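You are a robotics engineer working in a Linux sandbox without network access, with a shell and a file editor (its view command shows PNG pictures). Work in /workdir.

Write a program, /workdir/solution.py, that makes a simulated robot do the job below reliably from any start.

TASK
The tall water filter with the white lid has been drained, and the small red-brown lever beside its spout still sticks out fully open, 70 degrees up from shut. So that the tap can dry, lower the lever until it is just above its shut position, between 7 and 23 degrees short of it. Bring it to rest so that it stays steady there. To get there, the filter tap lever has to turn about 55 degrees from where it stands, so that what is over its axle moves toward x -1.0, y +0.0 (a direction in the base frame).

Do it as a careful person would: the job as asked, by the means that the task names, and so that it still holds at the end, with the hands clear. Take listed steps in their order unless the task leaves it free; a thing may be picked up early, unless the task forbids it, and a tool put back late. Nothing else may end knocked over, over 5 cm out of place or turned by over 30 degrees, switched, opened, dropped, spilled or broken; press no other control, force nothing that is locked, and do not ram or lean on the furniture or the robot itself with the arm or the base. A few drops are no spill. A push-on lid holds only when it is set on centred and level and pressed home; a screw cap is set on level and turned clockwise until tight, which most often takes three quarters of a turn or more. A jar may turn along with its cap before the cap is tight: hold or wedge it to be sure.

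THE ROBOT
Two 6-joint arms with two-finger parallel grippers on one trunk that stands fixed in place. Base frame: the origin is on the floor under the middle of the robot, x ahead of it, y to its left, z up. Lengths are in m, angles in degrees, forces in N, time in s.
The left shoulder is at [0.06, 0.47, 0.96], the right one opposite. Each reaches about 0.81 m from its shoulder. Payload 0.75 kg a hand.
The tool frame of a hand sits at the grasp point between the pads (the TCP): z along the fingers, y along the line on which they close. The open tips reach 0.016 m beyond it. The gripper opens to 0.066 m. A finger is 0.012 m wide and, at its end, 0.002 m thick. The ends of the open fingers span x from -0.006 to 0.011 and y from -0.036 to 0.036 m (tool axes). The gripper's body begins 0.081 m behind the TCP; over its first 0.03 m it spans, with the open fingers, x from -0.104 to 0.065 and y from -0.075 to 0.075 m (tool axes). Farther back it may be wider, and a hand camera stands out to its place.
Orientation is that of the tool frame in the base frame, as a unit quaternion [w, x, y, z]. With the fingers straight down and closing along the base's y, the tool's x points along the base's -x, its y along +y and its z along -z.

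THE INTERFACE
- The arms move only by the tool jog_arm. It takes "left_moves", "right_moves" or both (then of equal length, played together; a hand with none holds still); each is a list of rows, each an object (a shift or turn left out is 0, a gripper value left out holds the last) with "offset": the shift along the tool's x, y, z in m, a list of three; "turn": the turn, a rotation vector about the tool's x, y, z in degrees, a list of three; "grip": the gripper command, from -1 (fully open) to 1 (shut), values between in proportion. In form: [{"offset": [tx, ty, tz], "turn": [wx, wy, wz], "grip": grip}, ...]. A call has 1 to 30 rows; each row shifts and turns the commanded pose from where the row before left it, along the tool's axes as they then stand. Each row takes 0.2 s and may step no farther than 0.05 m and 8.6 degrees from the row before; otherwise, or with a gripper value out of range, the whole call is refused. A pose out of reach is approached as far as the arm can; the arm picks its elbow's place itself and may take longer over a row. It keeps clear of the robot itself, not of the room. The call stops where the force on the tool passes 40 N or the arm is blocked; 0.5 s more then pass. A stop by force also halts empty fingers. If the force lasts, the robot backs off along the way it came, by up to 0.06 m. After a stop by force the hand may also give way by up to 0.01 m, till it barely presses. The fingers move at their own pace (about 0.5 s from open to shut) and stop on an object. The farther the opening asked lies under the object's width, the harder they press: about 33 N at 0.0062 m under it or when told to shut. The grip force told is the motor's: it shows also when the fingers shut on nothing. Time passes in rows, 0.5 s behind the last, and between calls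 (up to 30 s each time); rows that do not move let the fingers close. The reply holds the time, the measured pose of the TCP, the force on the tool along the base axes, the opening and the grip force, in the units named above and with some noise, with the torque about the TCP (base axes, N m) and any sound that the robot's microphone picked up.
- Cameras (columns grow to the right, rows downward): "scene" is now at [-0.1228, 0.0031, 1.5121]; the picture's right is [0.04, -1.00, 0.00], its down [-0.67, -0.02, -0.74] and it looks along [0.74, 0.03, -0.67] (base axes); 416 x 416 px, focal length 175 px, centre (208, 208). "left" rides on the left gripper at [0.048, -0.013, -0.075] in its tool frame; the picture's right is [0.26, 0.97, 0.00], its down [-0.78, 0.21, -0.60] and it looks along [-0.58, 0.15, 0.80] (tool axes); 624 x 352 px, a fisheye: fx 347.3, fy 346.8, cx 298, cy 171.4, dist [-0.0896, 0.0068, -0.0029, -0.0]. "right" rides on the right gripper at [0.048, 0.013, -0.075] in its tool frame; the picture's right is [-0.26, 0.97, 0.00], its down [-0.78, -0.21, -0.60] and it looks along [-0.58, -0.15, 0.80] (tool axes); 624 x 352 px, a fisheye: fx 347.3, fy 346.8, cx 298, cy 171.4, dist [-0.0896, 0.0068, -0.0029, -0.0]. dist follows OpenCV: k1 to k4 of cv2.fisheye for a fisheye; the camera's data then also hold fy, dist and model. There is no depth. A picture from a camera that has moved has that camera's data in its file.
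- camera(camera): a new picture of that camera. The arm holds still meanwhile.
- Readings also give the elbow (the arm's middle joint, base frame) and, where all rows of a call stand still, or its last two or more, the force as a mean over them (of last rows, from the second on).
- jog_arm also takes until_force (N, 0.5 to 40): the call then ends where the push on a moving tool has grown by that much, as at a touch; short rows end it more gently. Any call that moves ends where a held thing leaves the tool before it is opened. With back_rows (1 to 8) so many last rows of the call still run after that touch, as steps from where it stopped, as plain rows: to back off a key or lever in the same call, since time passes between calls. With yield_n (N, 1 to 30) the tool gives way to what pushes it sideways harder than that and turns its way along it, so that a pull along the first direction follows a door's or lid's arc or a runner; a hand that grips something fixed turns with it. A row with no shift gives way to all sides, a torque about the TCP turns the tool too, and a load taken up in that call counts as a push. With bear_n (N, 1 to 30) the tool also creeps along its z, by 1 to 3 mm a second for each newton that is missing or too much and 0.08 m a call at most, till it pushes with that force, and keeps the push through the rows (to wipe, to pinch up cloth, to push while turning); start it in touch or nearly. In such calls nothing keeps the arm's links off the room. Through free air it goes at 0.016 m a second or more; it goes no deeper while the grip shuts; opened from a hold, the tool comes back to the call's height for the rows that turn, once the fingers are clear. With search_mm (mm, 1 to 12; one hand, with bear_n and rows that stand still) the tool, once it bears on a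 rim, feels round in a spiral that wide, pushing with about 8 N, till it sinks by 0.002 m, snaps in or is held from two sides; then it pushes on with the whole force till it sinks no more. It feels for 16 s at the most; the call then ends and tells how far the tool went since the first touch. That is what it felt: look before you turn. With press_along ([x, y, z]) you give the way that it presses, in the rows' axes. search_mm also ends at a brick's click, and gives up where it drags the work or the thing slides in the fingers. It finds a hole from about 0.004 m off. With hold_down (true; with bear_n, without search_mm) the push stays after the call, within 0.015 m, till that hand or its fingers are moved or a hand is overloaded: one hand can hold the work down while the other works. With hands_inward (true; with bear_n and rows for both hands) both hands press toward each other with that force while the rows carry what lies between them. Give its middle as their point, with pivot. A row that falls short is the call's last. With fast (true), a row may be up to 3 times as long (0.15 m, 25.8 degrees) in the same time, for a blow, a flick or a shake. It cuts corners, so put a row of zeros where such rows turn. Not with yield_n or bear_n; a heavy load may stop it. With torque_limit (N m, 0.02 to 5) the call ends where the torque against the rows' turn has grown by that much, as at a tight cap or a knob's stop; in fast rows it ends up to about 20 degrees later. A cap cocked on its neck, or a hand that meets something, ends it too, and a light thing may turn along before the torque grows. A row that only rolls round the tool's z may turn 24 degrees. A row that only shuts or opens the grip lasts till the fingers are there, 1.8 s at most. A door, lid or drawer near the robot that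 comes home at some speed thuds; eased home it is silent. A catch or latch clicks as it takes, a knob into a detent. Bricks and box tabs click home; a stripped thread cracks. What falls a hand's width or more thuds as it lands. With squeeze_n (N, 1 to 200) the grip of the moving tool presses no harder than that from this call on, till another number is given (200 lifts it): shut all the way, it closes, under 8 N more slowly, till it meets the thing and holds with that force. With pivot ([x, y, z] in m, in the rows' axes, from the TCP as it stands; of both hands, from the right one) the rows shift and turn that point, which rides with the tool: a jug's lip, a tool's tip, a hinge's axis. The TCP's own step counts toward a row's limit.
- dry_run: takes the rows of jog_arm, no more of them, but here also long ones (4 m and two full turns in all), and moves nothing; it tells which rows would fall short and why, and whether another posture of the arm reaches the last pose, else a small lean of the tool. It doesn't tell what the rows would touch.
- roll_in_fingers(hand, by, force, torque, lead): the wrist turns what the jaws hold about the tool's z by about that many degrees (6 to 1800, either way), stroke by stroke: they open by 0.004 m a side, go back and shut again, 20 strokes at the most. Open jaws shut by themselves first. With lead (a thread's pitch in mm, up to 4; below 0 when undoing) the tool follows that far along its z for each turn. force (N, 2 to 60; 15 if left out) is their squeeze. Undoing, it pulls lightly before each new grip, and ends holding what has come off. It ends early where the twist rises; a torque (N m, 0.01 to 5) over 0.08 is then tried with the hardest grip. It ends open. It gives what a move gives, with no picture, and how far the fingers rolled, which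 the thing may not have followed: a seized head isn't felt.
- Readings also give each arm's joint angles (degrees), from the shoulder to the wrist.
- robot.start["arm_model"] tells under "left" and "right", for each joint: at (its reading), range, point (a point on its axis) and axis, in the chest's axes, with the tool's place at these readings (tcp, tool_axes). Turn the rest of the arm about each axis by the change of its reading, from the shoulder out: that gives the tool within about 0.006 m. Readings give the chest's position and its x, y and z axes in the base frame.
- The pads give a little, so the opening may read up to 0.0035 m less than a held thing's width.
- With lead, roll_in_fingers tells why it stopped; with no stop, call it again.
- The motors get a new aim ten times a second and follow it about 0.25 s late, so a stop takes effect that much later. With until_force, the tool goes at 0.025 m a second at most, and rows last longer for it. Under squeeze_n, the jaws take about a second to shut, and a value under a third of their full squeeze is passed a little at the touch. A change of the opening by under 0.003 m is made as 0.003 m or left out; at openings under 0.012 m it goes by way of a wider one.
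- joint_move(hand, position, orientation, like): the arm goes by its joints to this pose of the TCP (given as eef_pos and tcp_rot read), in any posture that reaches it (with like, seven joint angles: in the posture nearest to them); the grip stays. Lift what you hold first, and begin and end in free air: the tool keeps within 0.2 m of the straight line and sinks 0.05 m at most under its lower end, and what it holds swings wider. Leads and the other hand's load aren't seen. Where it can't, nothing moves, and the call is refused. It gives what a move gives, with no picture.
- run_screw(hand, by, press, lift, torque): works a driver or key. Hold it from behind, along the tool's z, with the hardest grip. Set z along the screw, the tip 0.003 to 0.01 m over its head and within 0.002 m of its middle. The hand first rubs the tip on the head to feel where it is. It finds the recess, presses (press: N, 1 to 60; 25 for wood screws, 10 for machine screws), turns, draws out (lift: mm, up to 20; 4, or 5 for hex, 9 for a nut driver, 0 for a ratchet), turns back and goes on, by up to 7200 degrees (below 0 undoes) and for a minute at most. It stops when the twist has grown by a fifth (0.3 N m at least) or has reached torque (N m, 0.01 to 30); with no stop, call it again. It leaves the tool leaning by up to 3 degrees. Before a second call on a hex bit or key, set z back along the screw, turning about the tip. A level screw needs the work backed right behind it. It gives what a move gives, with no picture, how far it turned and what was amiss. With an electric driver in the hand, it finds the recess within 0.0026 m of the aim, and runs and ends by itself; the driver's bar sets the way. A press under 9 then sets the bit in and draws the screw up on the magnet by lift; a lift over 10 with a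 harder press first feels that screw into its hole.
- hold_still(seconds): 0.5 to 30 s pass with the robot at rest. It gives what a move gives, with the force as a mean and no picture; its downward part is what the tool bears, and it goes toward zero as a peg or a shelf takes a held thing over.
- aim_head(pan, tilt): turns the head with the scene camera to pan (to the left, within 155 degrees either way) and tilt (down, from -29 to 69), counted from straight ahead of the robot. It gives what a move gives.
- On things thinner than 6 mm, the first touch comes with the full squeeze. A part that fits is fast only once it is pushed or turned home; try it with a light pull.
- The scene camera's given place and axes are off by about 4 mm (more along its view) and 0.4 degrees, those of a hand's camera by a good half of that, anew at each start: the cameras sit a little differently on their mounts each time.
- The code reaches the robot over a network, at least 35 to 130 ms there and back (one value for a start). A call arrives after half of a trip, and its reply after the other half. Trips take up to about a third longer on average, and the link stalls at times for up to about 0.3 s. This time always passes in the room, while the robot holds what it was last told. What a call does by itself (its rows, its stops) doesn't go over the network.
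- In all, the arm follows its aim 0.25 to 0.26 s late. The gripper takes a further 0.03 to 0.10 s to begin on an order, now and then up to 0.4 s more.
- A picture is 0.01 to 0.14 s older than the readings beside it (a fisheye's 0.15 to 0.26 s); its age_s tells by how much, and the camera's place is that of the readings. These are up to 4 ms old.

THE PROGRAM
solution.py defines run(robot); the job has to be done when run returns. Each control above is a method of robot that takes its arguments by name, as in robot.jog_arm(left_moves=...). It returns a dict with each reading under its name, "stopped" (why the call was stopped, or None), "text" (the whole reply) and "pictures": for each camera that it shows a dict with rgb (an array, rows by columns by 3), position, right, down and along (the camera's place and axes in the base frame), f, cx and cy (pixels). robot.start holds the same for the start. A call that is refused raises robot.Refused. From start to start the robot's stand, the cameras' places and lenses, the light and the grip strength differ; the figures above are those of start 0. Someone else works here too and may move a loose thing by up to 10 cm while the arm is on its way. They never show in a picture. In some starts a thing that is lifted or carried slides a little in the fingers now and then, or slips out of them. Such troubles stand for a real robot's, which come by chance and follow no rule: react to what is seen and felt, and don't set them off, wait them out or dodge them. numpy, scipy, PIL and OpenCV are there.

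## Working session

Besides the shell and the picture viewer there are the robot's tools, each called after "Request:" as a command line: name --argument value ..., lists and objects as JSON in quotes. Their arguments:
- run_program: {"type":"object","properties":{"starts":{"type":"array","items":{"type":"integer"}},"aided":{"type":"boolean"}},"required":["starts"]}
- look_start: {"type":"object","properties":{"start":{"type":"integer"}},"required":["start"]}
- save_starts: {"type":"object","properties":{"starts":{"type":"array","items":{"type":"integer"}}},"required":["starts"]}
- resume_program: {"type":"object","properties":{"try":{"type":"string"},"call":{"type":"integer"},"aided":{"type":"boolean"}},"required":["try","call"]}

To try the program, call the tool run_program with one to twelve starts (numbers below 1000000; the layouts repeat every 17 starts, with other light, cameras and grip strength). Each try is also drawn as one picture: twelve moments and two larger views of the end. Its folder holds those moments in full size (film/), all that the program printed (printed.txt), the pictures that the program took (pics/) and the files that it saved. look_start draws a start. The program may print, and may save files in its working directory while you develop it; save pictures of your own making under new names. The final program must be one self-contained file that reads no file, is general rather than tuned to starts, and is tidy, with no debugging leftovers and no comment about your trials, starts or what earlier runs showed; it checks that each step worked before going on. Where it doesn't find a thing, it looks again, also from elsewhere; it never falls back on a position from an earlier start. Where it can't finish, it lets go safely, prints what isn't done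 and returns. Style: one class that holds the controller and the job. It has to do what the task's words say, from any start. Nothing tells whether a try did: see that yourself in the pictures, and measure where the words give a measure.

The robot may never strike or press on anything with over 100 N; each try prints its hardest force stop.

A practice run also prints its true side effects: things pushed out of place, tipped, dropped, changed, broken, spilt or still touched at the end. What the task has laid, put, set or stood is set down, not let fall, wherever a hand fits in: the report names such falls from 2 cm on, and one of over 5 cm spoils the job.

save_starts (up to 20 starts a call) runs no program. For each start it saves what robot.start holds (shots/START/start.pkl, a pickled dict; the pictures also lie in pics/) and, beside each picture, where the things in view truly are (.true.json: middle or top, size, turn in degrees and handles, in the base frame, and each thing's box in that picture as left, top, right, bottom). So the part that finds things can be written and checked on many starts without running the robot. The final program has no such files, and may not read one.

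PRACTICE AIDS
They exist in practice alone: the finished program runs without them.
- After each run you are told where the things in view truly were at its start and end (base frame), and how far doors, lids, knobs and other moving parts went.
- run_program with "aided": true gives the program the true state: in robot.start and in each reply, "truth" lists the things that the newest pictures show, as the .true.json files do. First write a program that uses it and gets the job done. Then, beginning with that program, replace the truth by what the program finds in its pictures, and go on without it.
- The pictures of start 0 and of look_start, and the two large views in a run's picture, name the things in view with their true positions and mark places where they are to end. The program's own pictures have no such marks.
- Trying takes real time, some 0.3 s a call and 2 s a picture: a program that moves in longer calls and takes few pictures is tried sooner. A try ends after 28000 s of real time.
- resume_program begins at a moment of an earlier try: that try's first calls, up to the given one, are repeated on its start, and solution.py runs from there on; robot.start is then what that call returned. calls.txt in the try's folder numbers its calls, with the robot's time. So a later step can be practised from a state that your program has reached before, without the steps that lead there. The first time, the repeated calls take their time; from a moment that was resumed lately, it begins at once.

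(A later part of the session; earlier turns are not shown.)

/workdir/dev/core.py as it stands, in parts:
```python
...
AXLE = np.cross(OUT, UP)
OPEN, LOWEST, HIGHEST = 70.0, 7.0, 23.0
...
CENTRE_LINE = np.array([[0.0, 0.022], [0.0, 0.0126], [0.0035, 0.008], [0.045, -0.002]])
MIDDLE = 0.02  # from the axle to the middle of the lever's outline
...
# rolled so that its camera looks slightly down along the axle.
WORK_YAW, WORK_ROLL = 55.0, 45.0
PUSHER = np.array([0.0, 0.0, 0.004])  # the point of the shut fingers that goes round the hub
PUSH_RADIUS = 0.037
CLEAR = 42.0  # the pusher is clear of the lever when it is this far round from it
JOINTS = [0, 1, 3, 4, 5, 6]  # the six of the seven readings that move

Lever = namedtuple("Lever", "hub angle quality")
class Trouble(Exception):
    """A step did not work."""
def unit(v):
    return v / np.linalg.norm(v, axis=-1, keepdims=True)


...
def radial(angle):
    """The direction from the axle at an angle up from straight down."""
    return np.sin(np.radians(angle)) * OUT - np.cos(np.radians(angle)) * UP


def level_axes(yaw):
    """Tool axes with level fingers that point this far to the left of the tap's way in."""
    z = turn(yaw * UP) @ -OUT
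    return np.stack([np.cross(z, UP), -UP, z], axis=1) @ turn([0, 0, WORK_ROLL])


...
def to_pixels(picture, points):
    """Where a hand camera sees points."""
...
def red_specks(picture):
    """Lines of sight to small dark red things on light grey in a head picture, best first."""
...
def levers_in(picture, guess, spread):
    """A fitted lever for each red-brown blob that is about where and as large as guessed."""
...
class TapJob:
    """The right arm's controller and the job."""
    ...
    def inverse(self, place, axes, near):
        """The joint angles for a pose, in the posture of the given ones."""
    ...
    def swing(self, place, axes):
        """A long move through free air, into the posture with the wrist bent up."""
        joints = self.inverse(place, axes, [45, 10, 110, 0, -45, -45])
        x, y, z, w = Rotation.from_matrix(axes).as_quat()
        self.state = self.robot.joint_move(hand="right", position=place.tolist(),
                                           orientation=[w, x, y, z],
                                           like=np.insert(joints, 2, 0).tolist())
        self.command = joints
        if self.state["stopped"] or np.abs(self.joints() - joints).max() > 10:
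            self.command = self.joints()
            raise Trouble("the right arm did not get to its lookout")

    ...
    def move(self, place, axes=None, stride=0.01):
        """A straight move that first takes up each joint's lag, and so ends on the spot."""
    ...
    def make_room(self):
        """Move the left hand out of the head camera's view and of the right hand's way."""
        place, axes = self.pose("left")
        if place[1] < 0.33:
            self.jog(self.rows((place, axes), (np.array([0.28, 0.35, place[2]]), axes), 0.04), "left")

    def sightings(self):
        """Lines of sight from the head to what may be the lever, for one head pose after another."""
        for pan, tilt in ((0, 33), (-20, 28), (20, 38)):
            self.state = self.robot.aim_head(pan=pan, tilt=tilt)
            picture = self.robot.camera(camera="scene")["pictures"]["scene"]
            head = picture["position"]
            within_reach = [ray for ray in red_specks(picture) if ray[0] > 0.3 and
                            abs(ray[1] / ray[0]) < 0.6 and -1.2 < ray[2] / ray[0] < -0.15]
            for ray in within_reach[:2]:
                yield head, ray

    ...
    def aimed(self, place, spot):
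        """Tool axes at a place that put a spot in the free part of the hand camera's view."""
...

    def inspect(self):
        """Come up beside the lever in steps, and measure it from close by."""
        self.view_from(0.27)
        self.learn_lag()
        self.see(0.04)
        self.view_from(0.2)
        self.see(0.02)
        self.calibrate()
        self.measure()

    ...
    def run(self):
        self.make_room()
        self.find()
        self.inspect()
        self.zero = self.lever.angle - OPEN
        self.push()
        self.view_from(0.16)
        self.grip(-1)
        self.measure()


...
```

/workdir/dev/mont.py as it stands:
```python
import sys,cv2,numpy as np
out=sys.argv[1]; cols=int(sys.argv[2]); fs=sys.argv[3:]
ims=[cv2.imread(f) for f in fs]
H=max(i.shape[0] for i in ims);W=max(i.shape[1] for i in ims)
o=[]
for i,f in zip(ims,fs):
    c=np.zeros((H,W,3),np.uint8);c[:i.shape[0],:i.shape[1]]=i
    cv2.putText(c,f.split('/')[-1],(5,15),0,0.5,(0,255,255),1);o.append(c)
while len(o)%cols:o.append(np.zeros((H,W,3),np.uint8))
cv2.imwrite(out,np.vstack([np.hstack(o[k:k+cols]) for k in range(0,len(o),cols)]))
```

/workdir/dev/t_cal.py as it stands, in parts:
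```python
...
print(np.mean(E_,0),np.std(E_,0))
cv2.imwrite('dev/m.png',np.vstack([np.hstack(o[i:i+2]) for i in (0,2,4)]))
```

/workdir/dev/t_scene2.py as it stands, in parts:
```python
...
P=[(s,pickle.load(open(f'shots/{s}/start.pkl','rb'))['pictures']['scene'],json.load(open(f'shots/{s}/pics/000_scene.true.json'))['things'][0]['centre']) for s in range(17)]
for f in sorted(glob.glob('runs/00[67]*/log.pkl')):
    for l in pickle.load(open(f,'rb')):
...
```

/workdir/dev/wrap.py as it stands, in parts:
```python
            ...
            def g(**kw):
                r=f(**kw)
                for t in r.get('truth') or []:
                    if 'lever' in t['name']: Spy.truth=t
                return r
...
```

```bash
cd /workdir; cut -c1-400 runs/008_start0/calls.txt; ls runs/008_start0 runs/008_start0/pics; cat dev/kin.py | head -60
```

```text
1 2.2 s jog_arm
2 6.5 s joint_move
3 7.8 s aim_head
4 7.9 s camera
5 10.5 s jog_arm
6 10.7 s camera
7 14.3 s jog_arm
runs/008_start0:
calls.txt
film
film.png
log.pkl
pics
printed.txt
solution.py

runs/008_start0/pics:
000_left.json
000_left.png
000_right.json
000_right.png
000_scene.json
000_scene.png
005_scene.json
005_scene.png
007_right.json
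007_right.png
import sys; sys.path.insert(0,'dev')
from lib import *
from scipy.optimize import least_squares
def fk(m,q):
    R=np.eye(3);t=np.zeros(3)
    for a,p,ax,qq in zip(m['at'],m['point'],m['axis'],q):
        ax=np.array(ax,float)
        if not ax.any(): continue
        Rj=Rot.from_rotvec(ax/np.linalg.norm(ax)*np.radians(qq-a)).as_matrix();p=np.array(p)
        t=t+R@(p-Rj@p);R=R@Rj
    return R@np.array(m['tcp'])+t+[0,0,0.96],R@np.array(m['tool_axes']).T
def ik(m,p,R,q0):
    idx=[0,1,3,4,5,6]
    def f(x):
        q=np.zeros(7);q[idx]=x;pp,RR=fk(m,q)
        return np.r_[(pp-p)*1000,np.degrees(Rot.from_matrix(RR@R.T).as_rotvec())]
    r=least_squares(f,np.array(q0,float)[idx]);q=np.zeros(7);q[idx]=r.x
    return q.round(0),round(float(np.abs(r.fun).max()),1)
if __name__=='__main__':
    d=pickle.load(open('shots/0/start.pkl','rb'));m=d['arm_model']['right']
    print(fk(m,[41.6, 16.2, 0.0, 110.4, -174.5, 36.5, 85.6]))
    for y in(-0.053,0.047):
      for yaw in (0,20,35,50,65):
        for pitch in (-15,0,30):
            z=direction(yaw,pitch);R=frame(z,direction(yaw-90,0))
            print(y,yaw,pitch,*ik(m,np.array([0.545,y,1.045]),R,[45,20,0,100,0,-30 if pitch<20 else 30,-90]))
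```

View /workdir/runs/008_start0/film.png

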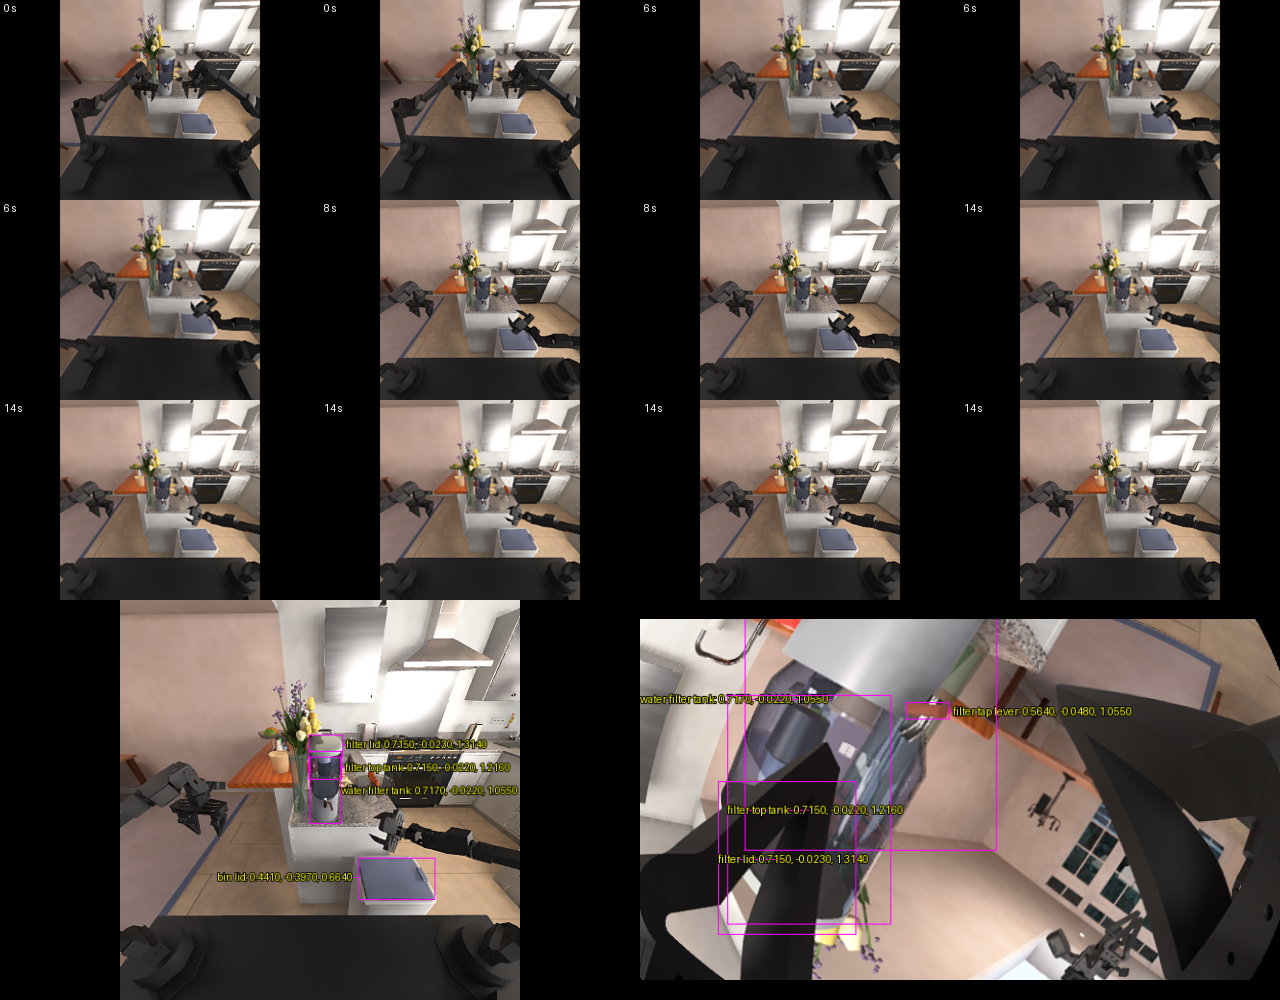

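```bash
cd /workdir; cat dev/e5.py | head -70; cat dev/lib.py; cat > dev/t_ik.py <<'E'
import sys; sys.path.insert(0,'dev')
import core,pickle,numpy as np
from core import *
class R: start=pickle.load(open('shots/0/start.pkl','rb'))
print(R.start['arm_model']['right']['range'])
for roll in (-45,-30,-60):
  core.WORK_ROLL=roll
  j=TapJob(R)
  for y0 in (-0.035,0.065):
    print('roll',roll,'y0',y0)
    lookout=np.array([0.3,-0.24,1.14])
    q=j.inverse(lookout,level_axes(15),[45,10,110,0,-45,-45]);print(' look',q.round())
    hub=np.array([0.58,y0-0.016,1.06])
    q=j.inverse(lookout,j.aimed(lookout,hub),q);print(' aimed',q.round())
    sight = j.eye_axes @ unit(np.array([0.0, -0.25, 1.0]))
    for d in (0.27,0.2,0.16):
        p=hub+MIDDLE*radial(45)-j.work@(j.eye+d*sight)
        q=j.inverse(p,j.work,q);print(' view',d,p.round(3),q.round(),(j.work@sight).round(2))
    for a in (112,70,20):
        p=hub+PUSH_RADIUS*radial(a)-j.work@PUSHER
        q=j.inverse(p,j.work,q);print(' push',a,p.round(3),q.round(),unit(hub-p-j.work@j.eye).round(2))
E
python3 dev/t_ik.py
```

```text
from scipy.optimize import least_squares
def run(robot):
    e=Ex(robot);a=Arm(robot)
    t=[x for x in robot.start['truth'] if 'lever' in x['name']][0]
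    c=np.array(t['centre'])
    p,R=e.pose('left'); e.go('left',[0.28,0.35,1.16],R,verbose=False)
    cam=np.array([0.048,0.013,-0.075]); along=np.array([-0.58,-0.15,0.80]); down=np.array([-0.78,-0.21,-0.6]); right=np.array([-0.26,0.97,0])
    def view(R,dist,du,dv): return c-R@(cam+dist*unit(along+du*right+dv*down))
    R=rollframe(15,0,15)
    a.jm(view(R,0.36,0,-0.1),R,[40,-10,0,125,30,-55,-100]);print(a.last['right_joint angles'],a.pose()[0])
    robot.aim_head(pan=0,tilt=35);a.pic('scene','scene');a.pic('right','lookout')
    R=rollframe(55,0,15);p=view(R,0.24,0,-0.1)
    a.send([a.ik(p,R,a.q())],0.03);print(a.last['right_joint angles'],a.pose()[0]-p)
    a.learn()
    print(a.move(p,R));a.pic('right','far')
    for g in (0,1,-1):
        a.last=robot.jog_arm(right_moves=[{'grip':g}]*4);a.pic('right','grip%d'%g)
    p=view(R,0.17,0,-0.15);print(a.move(p,R),a.last['right_joint angles']);a.pic('right','near')
    p=view(R,0.14,0.1,-0.25);print(a.move(p,R,grip=1));a.pic('right','nearer')
    h=view(R,0.2,0,-0.15)+[0.016,0,0.005];pt=lambda f:h+0.037*np.array([-np.sin(np.radians(f)),0,-np.cos(np.radians(f))])
    for f in (112,112,100,88,76,68,60,56,52,50,48,46,44,70):
        p0=a.pose()[0];err,dq=a.move(pt(f),R,step=0.004);print(f,(err*1000).round(1),dq.round(2))
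    pickle.dump(a.log,open('log.pkl','wb'))
import numpy as np, cv2, pickle
from scipy.spatial.transform import Rotation as Rot

def quat_R(q):
    return Rot.from_quat([q[1],q[2],q[3],q[0]]).as_matrix()
def R_quat(R):
    q=Rot.from_matrix(R).as_quat(); return [float(q[3]),float(q[0]),float(q[1]),float(q[2])]
def frame(z,x):
    z=np.array(z,float); z/=np.linalg.norm(z); x=np.array(x,float); x-=z*(x@z); x/=np.linalg.norm(x)
    return np.stack([x,np.cross(z,x),z],1)
def direction(yaw,pitch):
    y,p=np.radians([yaw,pitch]); return np.array([np.cos(y)*np.cos(p),np.sin(y)*np.cos(p),-np.sin(p)])
def rows_between(p0,R0,p1,R1,step=0.04,ang=8,grip=None,n=None):
    rv=Rot.from_matrix(R0.T@R1).as_rotvec()
    if n is None: n=int(max(1,np.ceil(np.linalg.norm(p1-p0)/step),np.ceil(np.degrees(np.linalg.norm(rv))/ang)))
    rows=[];R=R0
    for i in range(n):
        r={'offset':[float(v) for v in R.T@(p1-p0)/n],'turn':[float(v) for v in np.degrees(rv)/n]}
        if grip is not None: r['grip']=grip
        rows.append(r); R=R@Rot.from_rotvec(rv/n).as_matrix()
    return rows
class Ex:
    def __init__(s,robot):
        s.r=robot; s.last=robot.start; s.log=[]
    def pose(s,h):
        return np.array(s.last[h+'_eef_pos']),quat_R(s.last[h+'_tcp_rot'])
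    def go(s,h,p,R,grip=None,step=0.04,verbose=True,**kw):
        p0,R0=s.pose(h); p=np.array(p,float)
        rows=rows_between(p0,R0,p,R,step=step,grip=grip)
        for i in range(0,len(rows),30):
            s.last=s.r.jog_arm(**{h+'_moves':rows[i:i+30]},**kw)
        p1,R1=s.pose(h)
        if verbose: print(h,'go',p.round(4),'err mm',((p1-p)*1000).round(1),'deg',np.degrees(Rot.from_matrix(R1@R.T).as_rotvec()).round(1),s.last['stopped'],s.last[h+'_joint angles'],'pics',list(s.last.get('pictures',{})))
        return s.last
    def pic(s,c,tag=None):
        r=s.r.camera(camera=c); 
        s.log.append((tag,c,r)); return r['pictures'][c]
    def save(s):
        pickle.dump(s.log,open('log.pkl','wb'))
[[-175.0, 175.0], [-104.0, 70.0], [0.0, 0.0], [2.0, 178.0], [-175.0, 175.0], [-105.0, 126.0], [-175.0, 175.0]]
roll -45 y0 -0.035
 look [  75.  -29.  141.   78.  -63. -200.]
 aimed [  77.  -26.  139.   80.  -68. -202.]
 view 0.27 [ 0.504 -0.221  1.073] [ 15.   7. 119. -55. -52. -93.] [ 0.26  0.95 -0.19]
 view 0.2 [ 0.522 -0.155  1.06 ] [ 24.  15. 111. -46. -46. -99.] [ 0.26  0.95 -0.19]
 view 0.16 [ 0.532 -0.117  1.052] [  28.   20.  105.  -42.  -43. -102.] [ 0.26  0.95 -0.19]
 push 112 [ 0.543 -0.054  1.074] [  34.   24.   92.  -40.  -33. -100.] [ 0.41  0.84 -0.36]
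 push 70 [ 0.543 -0.054  1.047] [  34.   27.   94.  -36.  -36. -105.] [ 0.44  0.89 -0.12]
 push 20 [ 0.565 -0.054  1.025] [  33.   32.   90.  -38.  -38. -104.] [0.24 0.96 0.11]
roll -45 y0 0.065
 look [  75.  -29.  141.   78.  -63. -200.]
 aimed [  71.  -33.  144.   71.  -52. -195.]
 view 0.27 [ 0.504 -0.121  1.073] [  29.   13.  110.  -41.  -41. -102.] [ 0.26  0.95 -0.19]
 view 0.2 [ 0.522 -0.055  1.06 ] [  36.   23.   98.  -34.  -36. -106.] [ 0.26  0.95 -0.19]
 view 0.16 [ 0.532 -0.017  1.052] [  39.   29.   90.  -31.  -32. -108.] [ 0.26  0.95 -0.19]
 push 112 [0.543 0.046 1.074] [  44.   36.   72.  -33.  -21. -104.] [ 0.41  0.84 -0.36]
 push 70 [0.543 0.046 1.047] [  44.   38.   74.  -28.  -25. -109.] [ 0.44  0.89 -0.12]
 push 20 [0.565 0.046 1.025] [  42.   43.   69.  -31.  -26. -106.] [0.24 0.96 0.11]
roll -30 y0 -0.035
 look [  75.  -29.  141.   78.  -63. -185.]
 aimed [  78.  -26.  135.   88.  -69. -196.]
 view 0.27 [ 0.508 -0.224  1.06 ] [  14.    9.  119.  125.   54. -260.] [ 0.23  0.97 -0.1 ]
 view 0.2 [ 0.524 -0.156  1.053] [  23.   16.  111.  134.   47. -265.] [ 0.23  0.97 -0.1 ]
 view 0.16 [ 0.533 -0.117  1.049] [  28.   20.  105.  138.   43. -267.] [ 0.23  0.97 -0.1 ]
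 push 112 [ 0.543 -0.054  1.074] [  34.   24.   92.  140.   33. -265.] [ 0.39  0.89 -0.26]
 push 70 [ 0.543 -0.054  1.047] [  34.   27.   94.  144.   36. -270.] [ 0.4   0.91 -0.  ]
 push 20 [ 0.565 -0.054  1.025] [  33.   32.   90.  142.   38. -269.] [0.19 0.95 0.23]
roll -30 y0 0.065
 look [  75.  -29.  141.   78.  -63. -185.]
 aimed [  72.  -33.  141.   82.  -53. -193.]
 view 0.27 [ 0.508 -0.124  1.06 ] [  29.   15.  110.  140.   43. -268.] [ 0.23  0.97 -0.1 ]
 view 0.2 [ 0.524 -0.056  1.053] [  36.   24.   98.  146.   37. -272.] [ 0.23  0.97 -0.1 ]
 view 0.16 [ 0.533 -0.017  1.049] [  39.   29.   90.  149.   33. -273.] [ 0.23  0.97 -0.1 ]
 push 112 [0.543 0.046 1.074] [  44.   36.   72.  147.   21. -269.] [ 0.39  0.89 -0.26]
 push 70 [0.543 0.046 1.047] [  44.   38.   74.  152.   25. -274.] [ 0.4   0.91 -0.  ]
 push 20 [0.565 0.046 1.025] [  42.   43.   69.  149.   26. -271.] [0.19 0.95 0.23]
roll -60 y0 -0.035
 look [  75.  -29.  141.   78.  -63. -215.]
 aimed [  75.  -27.  143.   72.  -66. -207.]
 view 0.27 [ 0.496 -0.216  1.084] [  16.    5.  119.  -55.  -50. -107.] [ 0.31  0.91 -0.27]
 view 0.2 [ 0.518 -0.152  1.065] [  24.   14.  111.  -46.  -45. -114.] [ 0.31  0.91 -0.27]
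 view 0.16 [ 0.53  -0.116  1.054] [  28.   19.  105.  -42.  -43. -117.] [ 0.31  0.91 -0.27]
 push 112 [ 0.543 -0.054  1.074] [  34.   24.   92.  -40.  -33. -115.] [ 0.46  0.77 -0.44]
 push 70 [ 0.543 -0.054  1.047] [  34.   27.   94.  -36.  -37. -120.] [ 0.5   0.83 -0.22]
 push 20 [ 0.565 -0.054  1.025] [  33.   32.   90.  -38.  -38. -119.] [ 0.32  0.95 -0.  ]
roll -60 y0 0.065
 look [  75.  -29.  141.   78.  -63. -215.]
 aimed [  68.  -34.  148.   60.  -51. -197.]
 view 0.27 [ 0.496 -0.116  1.084] [  31.   12.  110.  -41.  -39. -116.] [ 0.31  0.91 -0.27]
 view 0.2 [ 0.518 -0.052  1.065] [  37.   22.   98.  -34.  -35. -121.] [ 0.31  0.91 -0.27]
 view 0.16 [ 0.53  -0.016  1.054] [  39.   28.   90.  -31.  -32. -123.] [ 0.31  0.91 -0.27]
 push 112 [0.543 0.046 1.074] [  44.   36.   72.  -33.  -21. -119.] [ 0.46  0.77 -0.44]
 push 70 [0.543 0.046 1.047] [  44.   38.   74.  -28.  -25. -124.] [ 0.5   0.83 -0.22]
 push 20 [0.565 0.046 1.025] [  42.   43.   69.  -31.  -26. -121.] [ 0.32  0.95 -0.  ]
```

```bash
cd /workdir; sed -i 's/WORK_YAW, WORK_ROLL = 55.0, 45.0/WORK_YAW, WORK_ROLL = 55.0, -45.0/' dev/core.py; cat > dev/t_ik.py <<'E'
import sys; sys.path.insert(0,'dev')
import core,pickle,numpy as np
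from core import *
class R: start=pickle.load(open('shots/0/start.pkl','rb'))
j=TapJob(R)
for lookout in ([0.4,-0.3,1.13],[0.42,-0.27,1.12],[0.4,-0.25,1.1],[0.38,-0.3,1.1],[0.44,-0.3,1.1]):
  lookout=np.array(lookout)
  for yaw in (35,45):
    q0=j.inverse(lookout,level_axes(yaw),[30,0,125,-30,-45,-100]);print(lookout,yaw,q0.round())
  for hub in ([0.58,-0.05,1.06],[0.58,0.05,1.06],[0.46,0,1.13],[0.7,0,0.98],[0.58,-0.15,1.06],[0.58,0.2,1.06]):
    hub=np.array(hub);A=j.aimed(lookout,hub)
    q=j.inverse(lookout,A,q0);print('   aimed',hub,q.round(),A[:,2].round(2),np.linalg.norm(hub-lookout-A@j.eye).round(2))
E
python3 dev/t_ik.py
```

```text
[ 0.4  -0.3   1.13] 35 [  17.  -28.  142.  -38.  -30. -101.]
[ 0.4  -0.3   1.13] 45 [  8. -25. 140. -60. -44. -83.]
   aimed [ 0.58 -0.05  1.06] [  23.  -29.  142.  -19.  -23. -114.] [ 0.87  0.5  -0.02] 0.4
   aimed [0.58 0.05 1.06] [ 14. -27. 142. -45. -34. -89.] [0.79 0.62 0.01] 0.49
   aimed [0.46 0.   1.13] [  3. -16. 140. -57. -65. -80.] [0.59 0.79 0.16] 0.4
   aimed [0.7  0.   0.98] [  33.  -30.  139.   45.  -17. -179.] [ 0.93  0.35 -0.11] 0.54
   aimed [ 0.58 -0.15  1.06] [  37.  -29.  140.   51.  -26. -183.] [ 0.96  0.29 -0.06] 0.33
   aimed [0.58 0.2  1.06] [  8. -24. 141. -55. -46. -80.] [0.71 0.71 0.05] 0.63
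[ 0.42 -0.27  1.12] 35 [  24.  -21.  139.  -23.  -30. -115.]
[ 0.42 -0.27  1.12] 45 [ 15. -18. 137. -50. -41. -93.]
   aimed [ 0.58 -0.05  1.06] [  28.  -22.  139.   -4.  -26. -128.] [ 0.87  0.5  -0.02] 0.37
   aimed [0.58 0.05 1.06] [  20.  -20.  139.  -34.  -35. -100.] [0.78 0.63 0.02] 0.45
   aimed [0.46 0.   1.13] [  8.  -8. 136. -52. -66. -85.] [0.55 0.82 0.2 ] 0.36
   aimed [0.7  0.   0.98] [  37.  -22.  135.   49.  -24. -181.] [ 0.93  0.34 -0.12] 0.5
   aimed [ 0.58 -0.15  1.06] [  42.  -20.  135.   55.  -34. -184.] [ 0.97  0.25 -0.06] 0.3
   aimed [0.58 0.2  1.06] [ 14. -16. 138. -47. -46. -88.] [0.69 0.72 0.06] 0.59
[ 0.4  -0.25  1.1 ] 35 [  31.  -20.  143.   -8.  -33. -129.]
[ 0.4  -0.25  1.1 ] 45 [  22.  -18.  141.  -38.  -40. -104.]
   aimed [ 0.58 -0.05  1.06] [  41.  -18.  143.   25.  -42. -152.] [0.91 0.41 0.05] 0.36
   aimed [0.58 0.05 1.06] [  31.  -18.  144.   -5.  -41. -125.] [0.82 0.57 0.08] 0.44
   aimed [0.46 0.   1.13] [  18.   -6.  143.  -34.  -70. -101.] [0.6  0.75 0.28] 0.35
   aimed [0.7  0.   0.98] [  48.  -18.  138.   55.  -40. -182.] [ 0.96  0.28 -0.07] 0.5
   aimed [ 0.58 -0.15  1.06] [  54.  -12.  137.   60.  -58. -181.] [0.99 0.12 0.04] 0.3
   aimed [0.58 0.2  1.06] [  23.  -16.  144.  -27.  -47. -106.] [0.73 0.68 0.1 ] 0.58
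[ 0.38 -0.3   1.1 ] 35 [  20.  -29.  149.  -29.  -34. -111.]
[ 0.38 -0.3   1.1 ] 45 [  9. -25. 147. -54. -46. -91.]
   aimed [ 0.58 -0.05  1.06] [  29.  -27.  152.    2.  -39. -132.] [0.89 0.46 0.07] 0.41
   aimed [0.58 0.05 1.06] [  19.  -26.  151.  -25.  -44. -109.] [0.81 0.58 0.09] 0.49
   aimed [0.46 0.   1.13] [  7. -13. 150. -43. -73. -95.] [0.62 0.74 0.26] 0.4
   aimed [0.7  0.   0.98] [  38.  -30.  148.   39.  -32. -169.] [ 0.94  0.33 -0.04] 0.54
   aimed [ 0.58 -0.15  1.06] [  44.  -25.  149.   43.  -47. -168.] [0.97 0.24 0.06] 0.34
   aimed [0.58 0.2  1.06] [ 11. -23. 150. -41. -53. -95.] [0.73 0.68 0.11] 0.63
[ 0.44 -0.3   1.1 ] 35 [  14.  -16.  140.  -34.  -39. -107.]
[ 0.44 -0.3   1.1 ] 45 [  7. -13. 137. -55. -49. -92.]
   aimed [ 0.58 -0.05  1.06] [  13.  -15.  140.  -34.  -44. -102.] [0.8  0.59 0.05] 0.38
   aimed [0.58 0.05 1.06] [  8. -12. 139. -46. -53. -92.] [0.73 0.68 0.07] 0.47
   aimed [0.46 0.   1.13] [  0.   2. 132. -58. -81. -84.] [0.48 0.84 0.26] 0.39
   aimed [0.7  0.   0.98] [  23.  -20.  139.   -3.  -25. -132.] [ 0.91  0.42 -0.08] 0.5
   aimed [ 0.58 -0.15  1.06] [  24.  -17.  141.    1.  -34. -133.] [0.91 0.4  0.01] 0.3
   aimed [0.58 0.2  1.06] [  5.  -9. 137. -54. -60. -86.] [0.65 0.75 0.1 ] 0.61
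```

```bash
cd /workdir; python3 - <<'E'
s=open('dev/core.py').read()
old=s[s.index('    def sightings'):s.index('    def inspect')]
new='''    def sightings(self, pan, tilt):
        """The head camera's place, and its lines of sight to what may be the lever."""
        self.state = self.robot.aim_head(pan=pan, tilt=tilt)
        picture = self.robot.camera(camera="scene")["pictures"]["scene"]
        rays = [ray for ray in red_specks(picture)
                if abs(ray[1]) < 0.6 * ray[0] and -1.2 * ray[0] < ray[2] < -0.15 * ray[0]]
        return picture["position"], rays[:2]

    def find(self):
        """Find the lever on a line of sight from the head, with the hand's camera as second eye."""
        for pan, tilt, yaw, rise in ((0, 33, 45, 0.05), (-15, 28, 38, 0.08), (15, 38, 52, 0.02)):
            head, rays = self.sightings(pan, tilt)
            for ray in rays:
                spot = head + ray * (WORK_AHEAD - head[0]) / ray[0]
                lookout = np.clip(spot + [0, -0.28, rise], *LOOKOUT_ZONE)
                self.move(lookout, level_axes(yaw), stride=0.04)
                guess = Lever(spot - MIDDLE * radial(OPEN), OPEN, 0)
                best = 0.25
                for lever in levers_in(self.picture(), guess, 0.06):
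                    sight = lever.hub + MIDDLE * radial(lever.angle) - head
                    off = sight - (sight @ ray) * ray
                    score = lever.quality * np.exp(-(np.linalg.norm(off) / 0.1) ** 2
                                                   - ((lever.angle - OPEN) / 60) ** 2)
                    if score > best:
                        best, self.lever = score, lever._replace(hub=lever.hub - off)
                if best > 0.25:
                    return
        raise Trouble("the lever was not found")

'''
s=s.replace(old,new)
s=s.replace('''JOINTS = [0''','''WORK_AHEAD = 0.58  # things are first sought at about this comfortable reach
LOOKOUT_ZONE = np.array([[0.42, -0.38, 1.05], [0.42, -0.1, 1.25]])  # free air in front of the robot
JOINTS = [0''')
s=s.replace('''[45, 10, 110, 0, -45, -45]''','''[10, -15, 135, -50, -45, -95]''')
s=s.replace('''        self.make_room()
        self.find()''','''        self.make_room()
        self.swing(np.array([0.42, -0.32, 1.11]), level_axes(45))
        self.find()''')
open('dev/core.py','w').write(s)
E
cat dev/core.py dev/wrap.py > solution.py
```

```text
(no output)
```

Request:
run_program --starts '[0]' --aided true

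```text
start 0: the program ran to its end; ended at 44 s after 31 calls; force stops 0; side effects: filter lever is still touched; filter lever does not stay where it was left; picture: runs/009_start0/film.png
truly, at the start (base frame, m): filter tap lever middle [0.564, -0.048, 1.055], turned to 70.0 degrees (shut 0.0, open 70.0)
truly, at the end (base frame, m): filter tap lever middle [0.573, -0.048, 1.044], turned to 21.8 degrees (shut 0.0, open 70.0); water filter tank middle [0.717, -0.022, 1.055], turned -90.0 degrees; slim vase middle [0.727, 0.115, 1.09], turned -90.0 degrees; filter top tank middle [0.715, -0.022, 1.216], turned -90.0 degrees; filter lid middle [0.715, -0.023, 1.314], turned -90.0 degrees; tied tulip bunch middle [0.73, 0.104, 1.241], turned -90.0 degrees; glass cake stand middle [0.864, -0.335, 0.977], turned -90.0 degrees; crumb brush middle [0.883, -0.345, 1.049], turned -1.0 degrees
truly, parts that move: filter tap lever turns from 0 (shut) to 70 (open) degrees: 70 at the start, 21.8 to 70 on the way, 21.8 at the end; bin lid turns from 0 (shut) to 100 (open) degrees: -0 at the start, -0 to -0 on the way, -0 at the end
found [ 0.555 -0.049  1.078] 71 0.86 [-0.7, -16.1, 0.0, 141.4, -60.8, -55.1, -89.8]
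 1 t17 hub [ 570.4  -53.  1085.2] fit 72.1 ang - true 70.0 q 0.80 pusher 85 r 80 y -154 cpu 1.1
 2 t20 hub [ 569.7  -61.8 1082.1] fit 74.2 ang - true 70.0 q 0.72 pusher 92 r 55 y -92 cpu 0.7
eye [-8.  -0.8  2.8] [23.9, 10.9, 0.0, 111.0, -49.0, -43.1, -95.3]
 3 t23 hub [ 566.7  -56.  1075.4] fit 73.7 ang - true 70.0 q 0.78 pusher 94 r 39 y -75 cpu 0.6
 4 t28 hub [ 565.4  -59.1 1072.1] fit 72.7 ang 69.0 true 70.0 q 0.61 pusher 112 r 52 y -21 cpu 0.4
 5 t30 hub [ 564.1  -61.3 1071.4] fit 71.0 ang 67.4 true 70.0 q 0.39 pusher 116 r 36 y 2 cpu 0.3
 6 t33 hub [ 565.8  -60.9 1070.7] fit 73.8 ang 70.1 true 70.0 q 0.40 pusher 100 r 38 y -2 cpu 0.5
 7 t36 hub [ 566.4  -61.2 1070.2] fit 63.3 ang 59.7 true 58.2 q 0.38 pusher 83 r 37 y -0 cpu 0.6
 8 t38 hub [ 567.1  -59.9 1069.8] fit 51.9 ang 48.3 true 47.5 q 0.41 pusher 71 r 37 y -2 cpu 0.5
 9 t40 hub [ 571.1  -60.5 1074.7] fit 38.9 ang 35.2 true 35.5 q 0.34 pusher 55 r 42 y 1 cpu 0.9
TROUBLE the lever is not to be seen
```

```bash
cd /workdir; cat > dev/show.py <<'E'
import sys; sys.path.insert(0,'dev')
import core,pickle,numpy as np,cv2
from core import *
run=sys.argv[1]; idx=[int(a) for a in sys.argv[2:]]
log=pickle.load(open(run+'/log.pkl','rb'))
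ims=[]
for i in (idx or range(len(log))):
    l=log[i];p=l['p'];g=l.get('fit') or l['guess']
    if g is None: c=np.array([312,176])
    else: c=to_pixels(p,g[0]+0.02*radial(g[1]))
    c=np.clip(c,[100,80],[524,272]).astype(int)
    K=2
    im=cv2.resize((255*(p['rgb'][c[1]-80:c[1]+80,c[0]-100:c[0]+100,::-1]/255.)**0.7).astype(np.uint8),None,fx=K,fy=K,interpolation=cv2.INTER_CUBIC)
    if l.get('fit'):
        px=to_pixels(p,g[0]+CENTRE_LINE@[radial(g[1]),AXLE])
        cv2.polylines(im,[((px-c+[100,80]+0.5)*K).astype(np.int32)],False,(0,255,0),1)
    cv2.putText(im,'%d %s'%(i,l['truth'] and l['truth']['now']),(5,15),0,0.5,(0,255,255),1)
    ims.append(im)
while len(ims)%4: ims.append(ims[0]*0)
cv2.imwrite('dev/m.png',np.vstack([np.hstack(ims[k:k+4]) for k in range(0,len(ims),4)]))
E
python3 dev/show.py runs/009_start0; python3 dev/mont.py dev/m1.png 2 $(ls runs/009_start0/pics/*right.png | sed -n '2p;5p;7p;9p;11p;12p')
```

```text
(no output)
```

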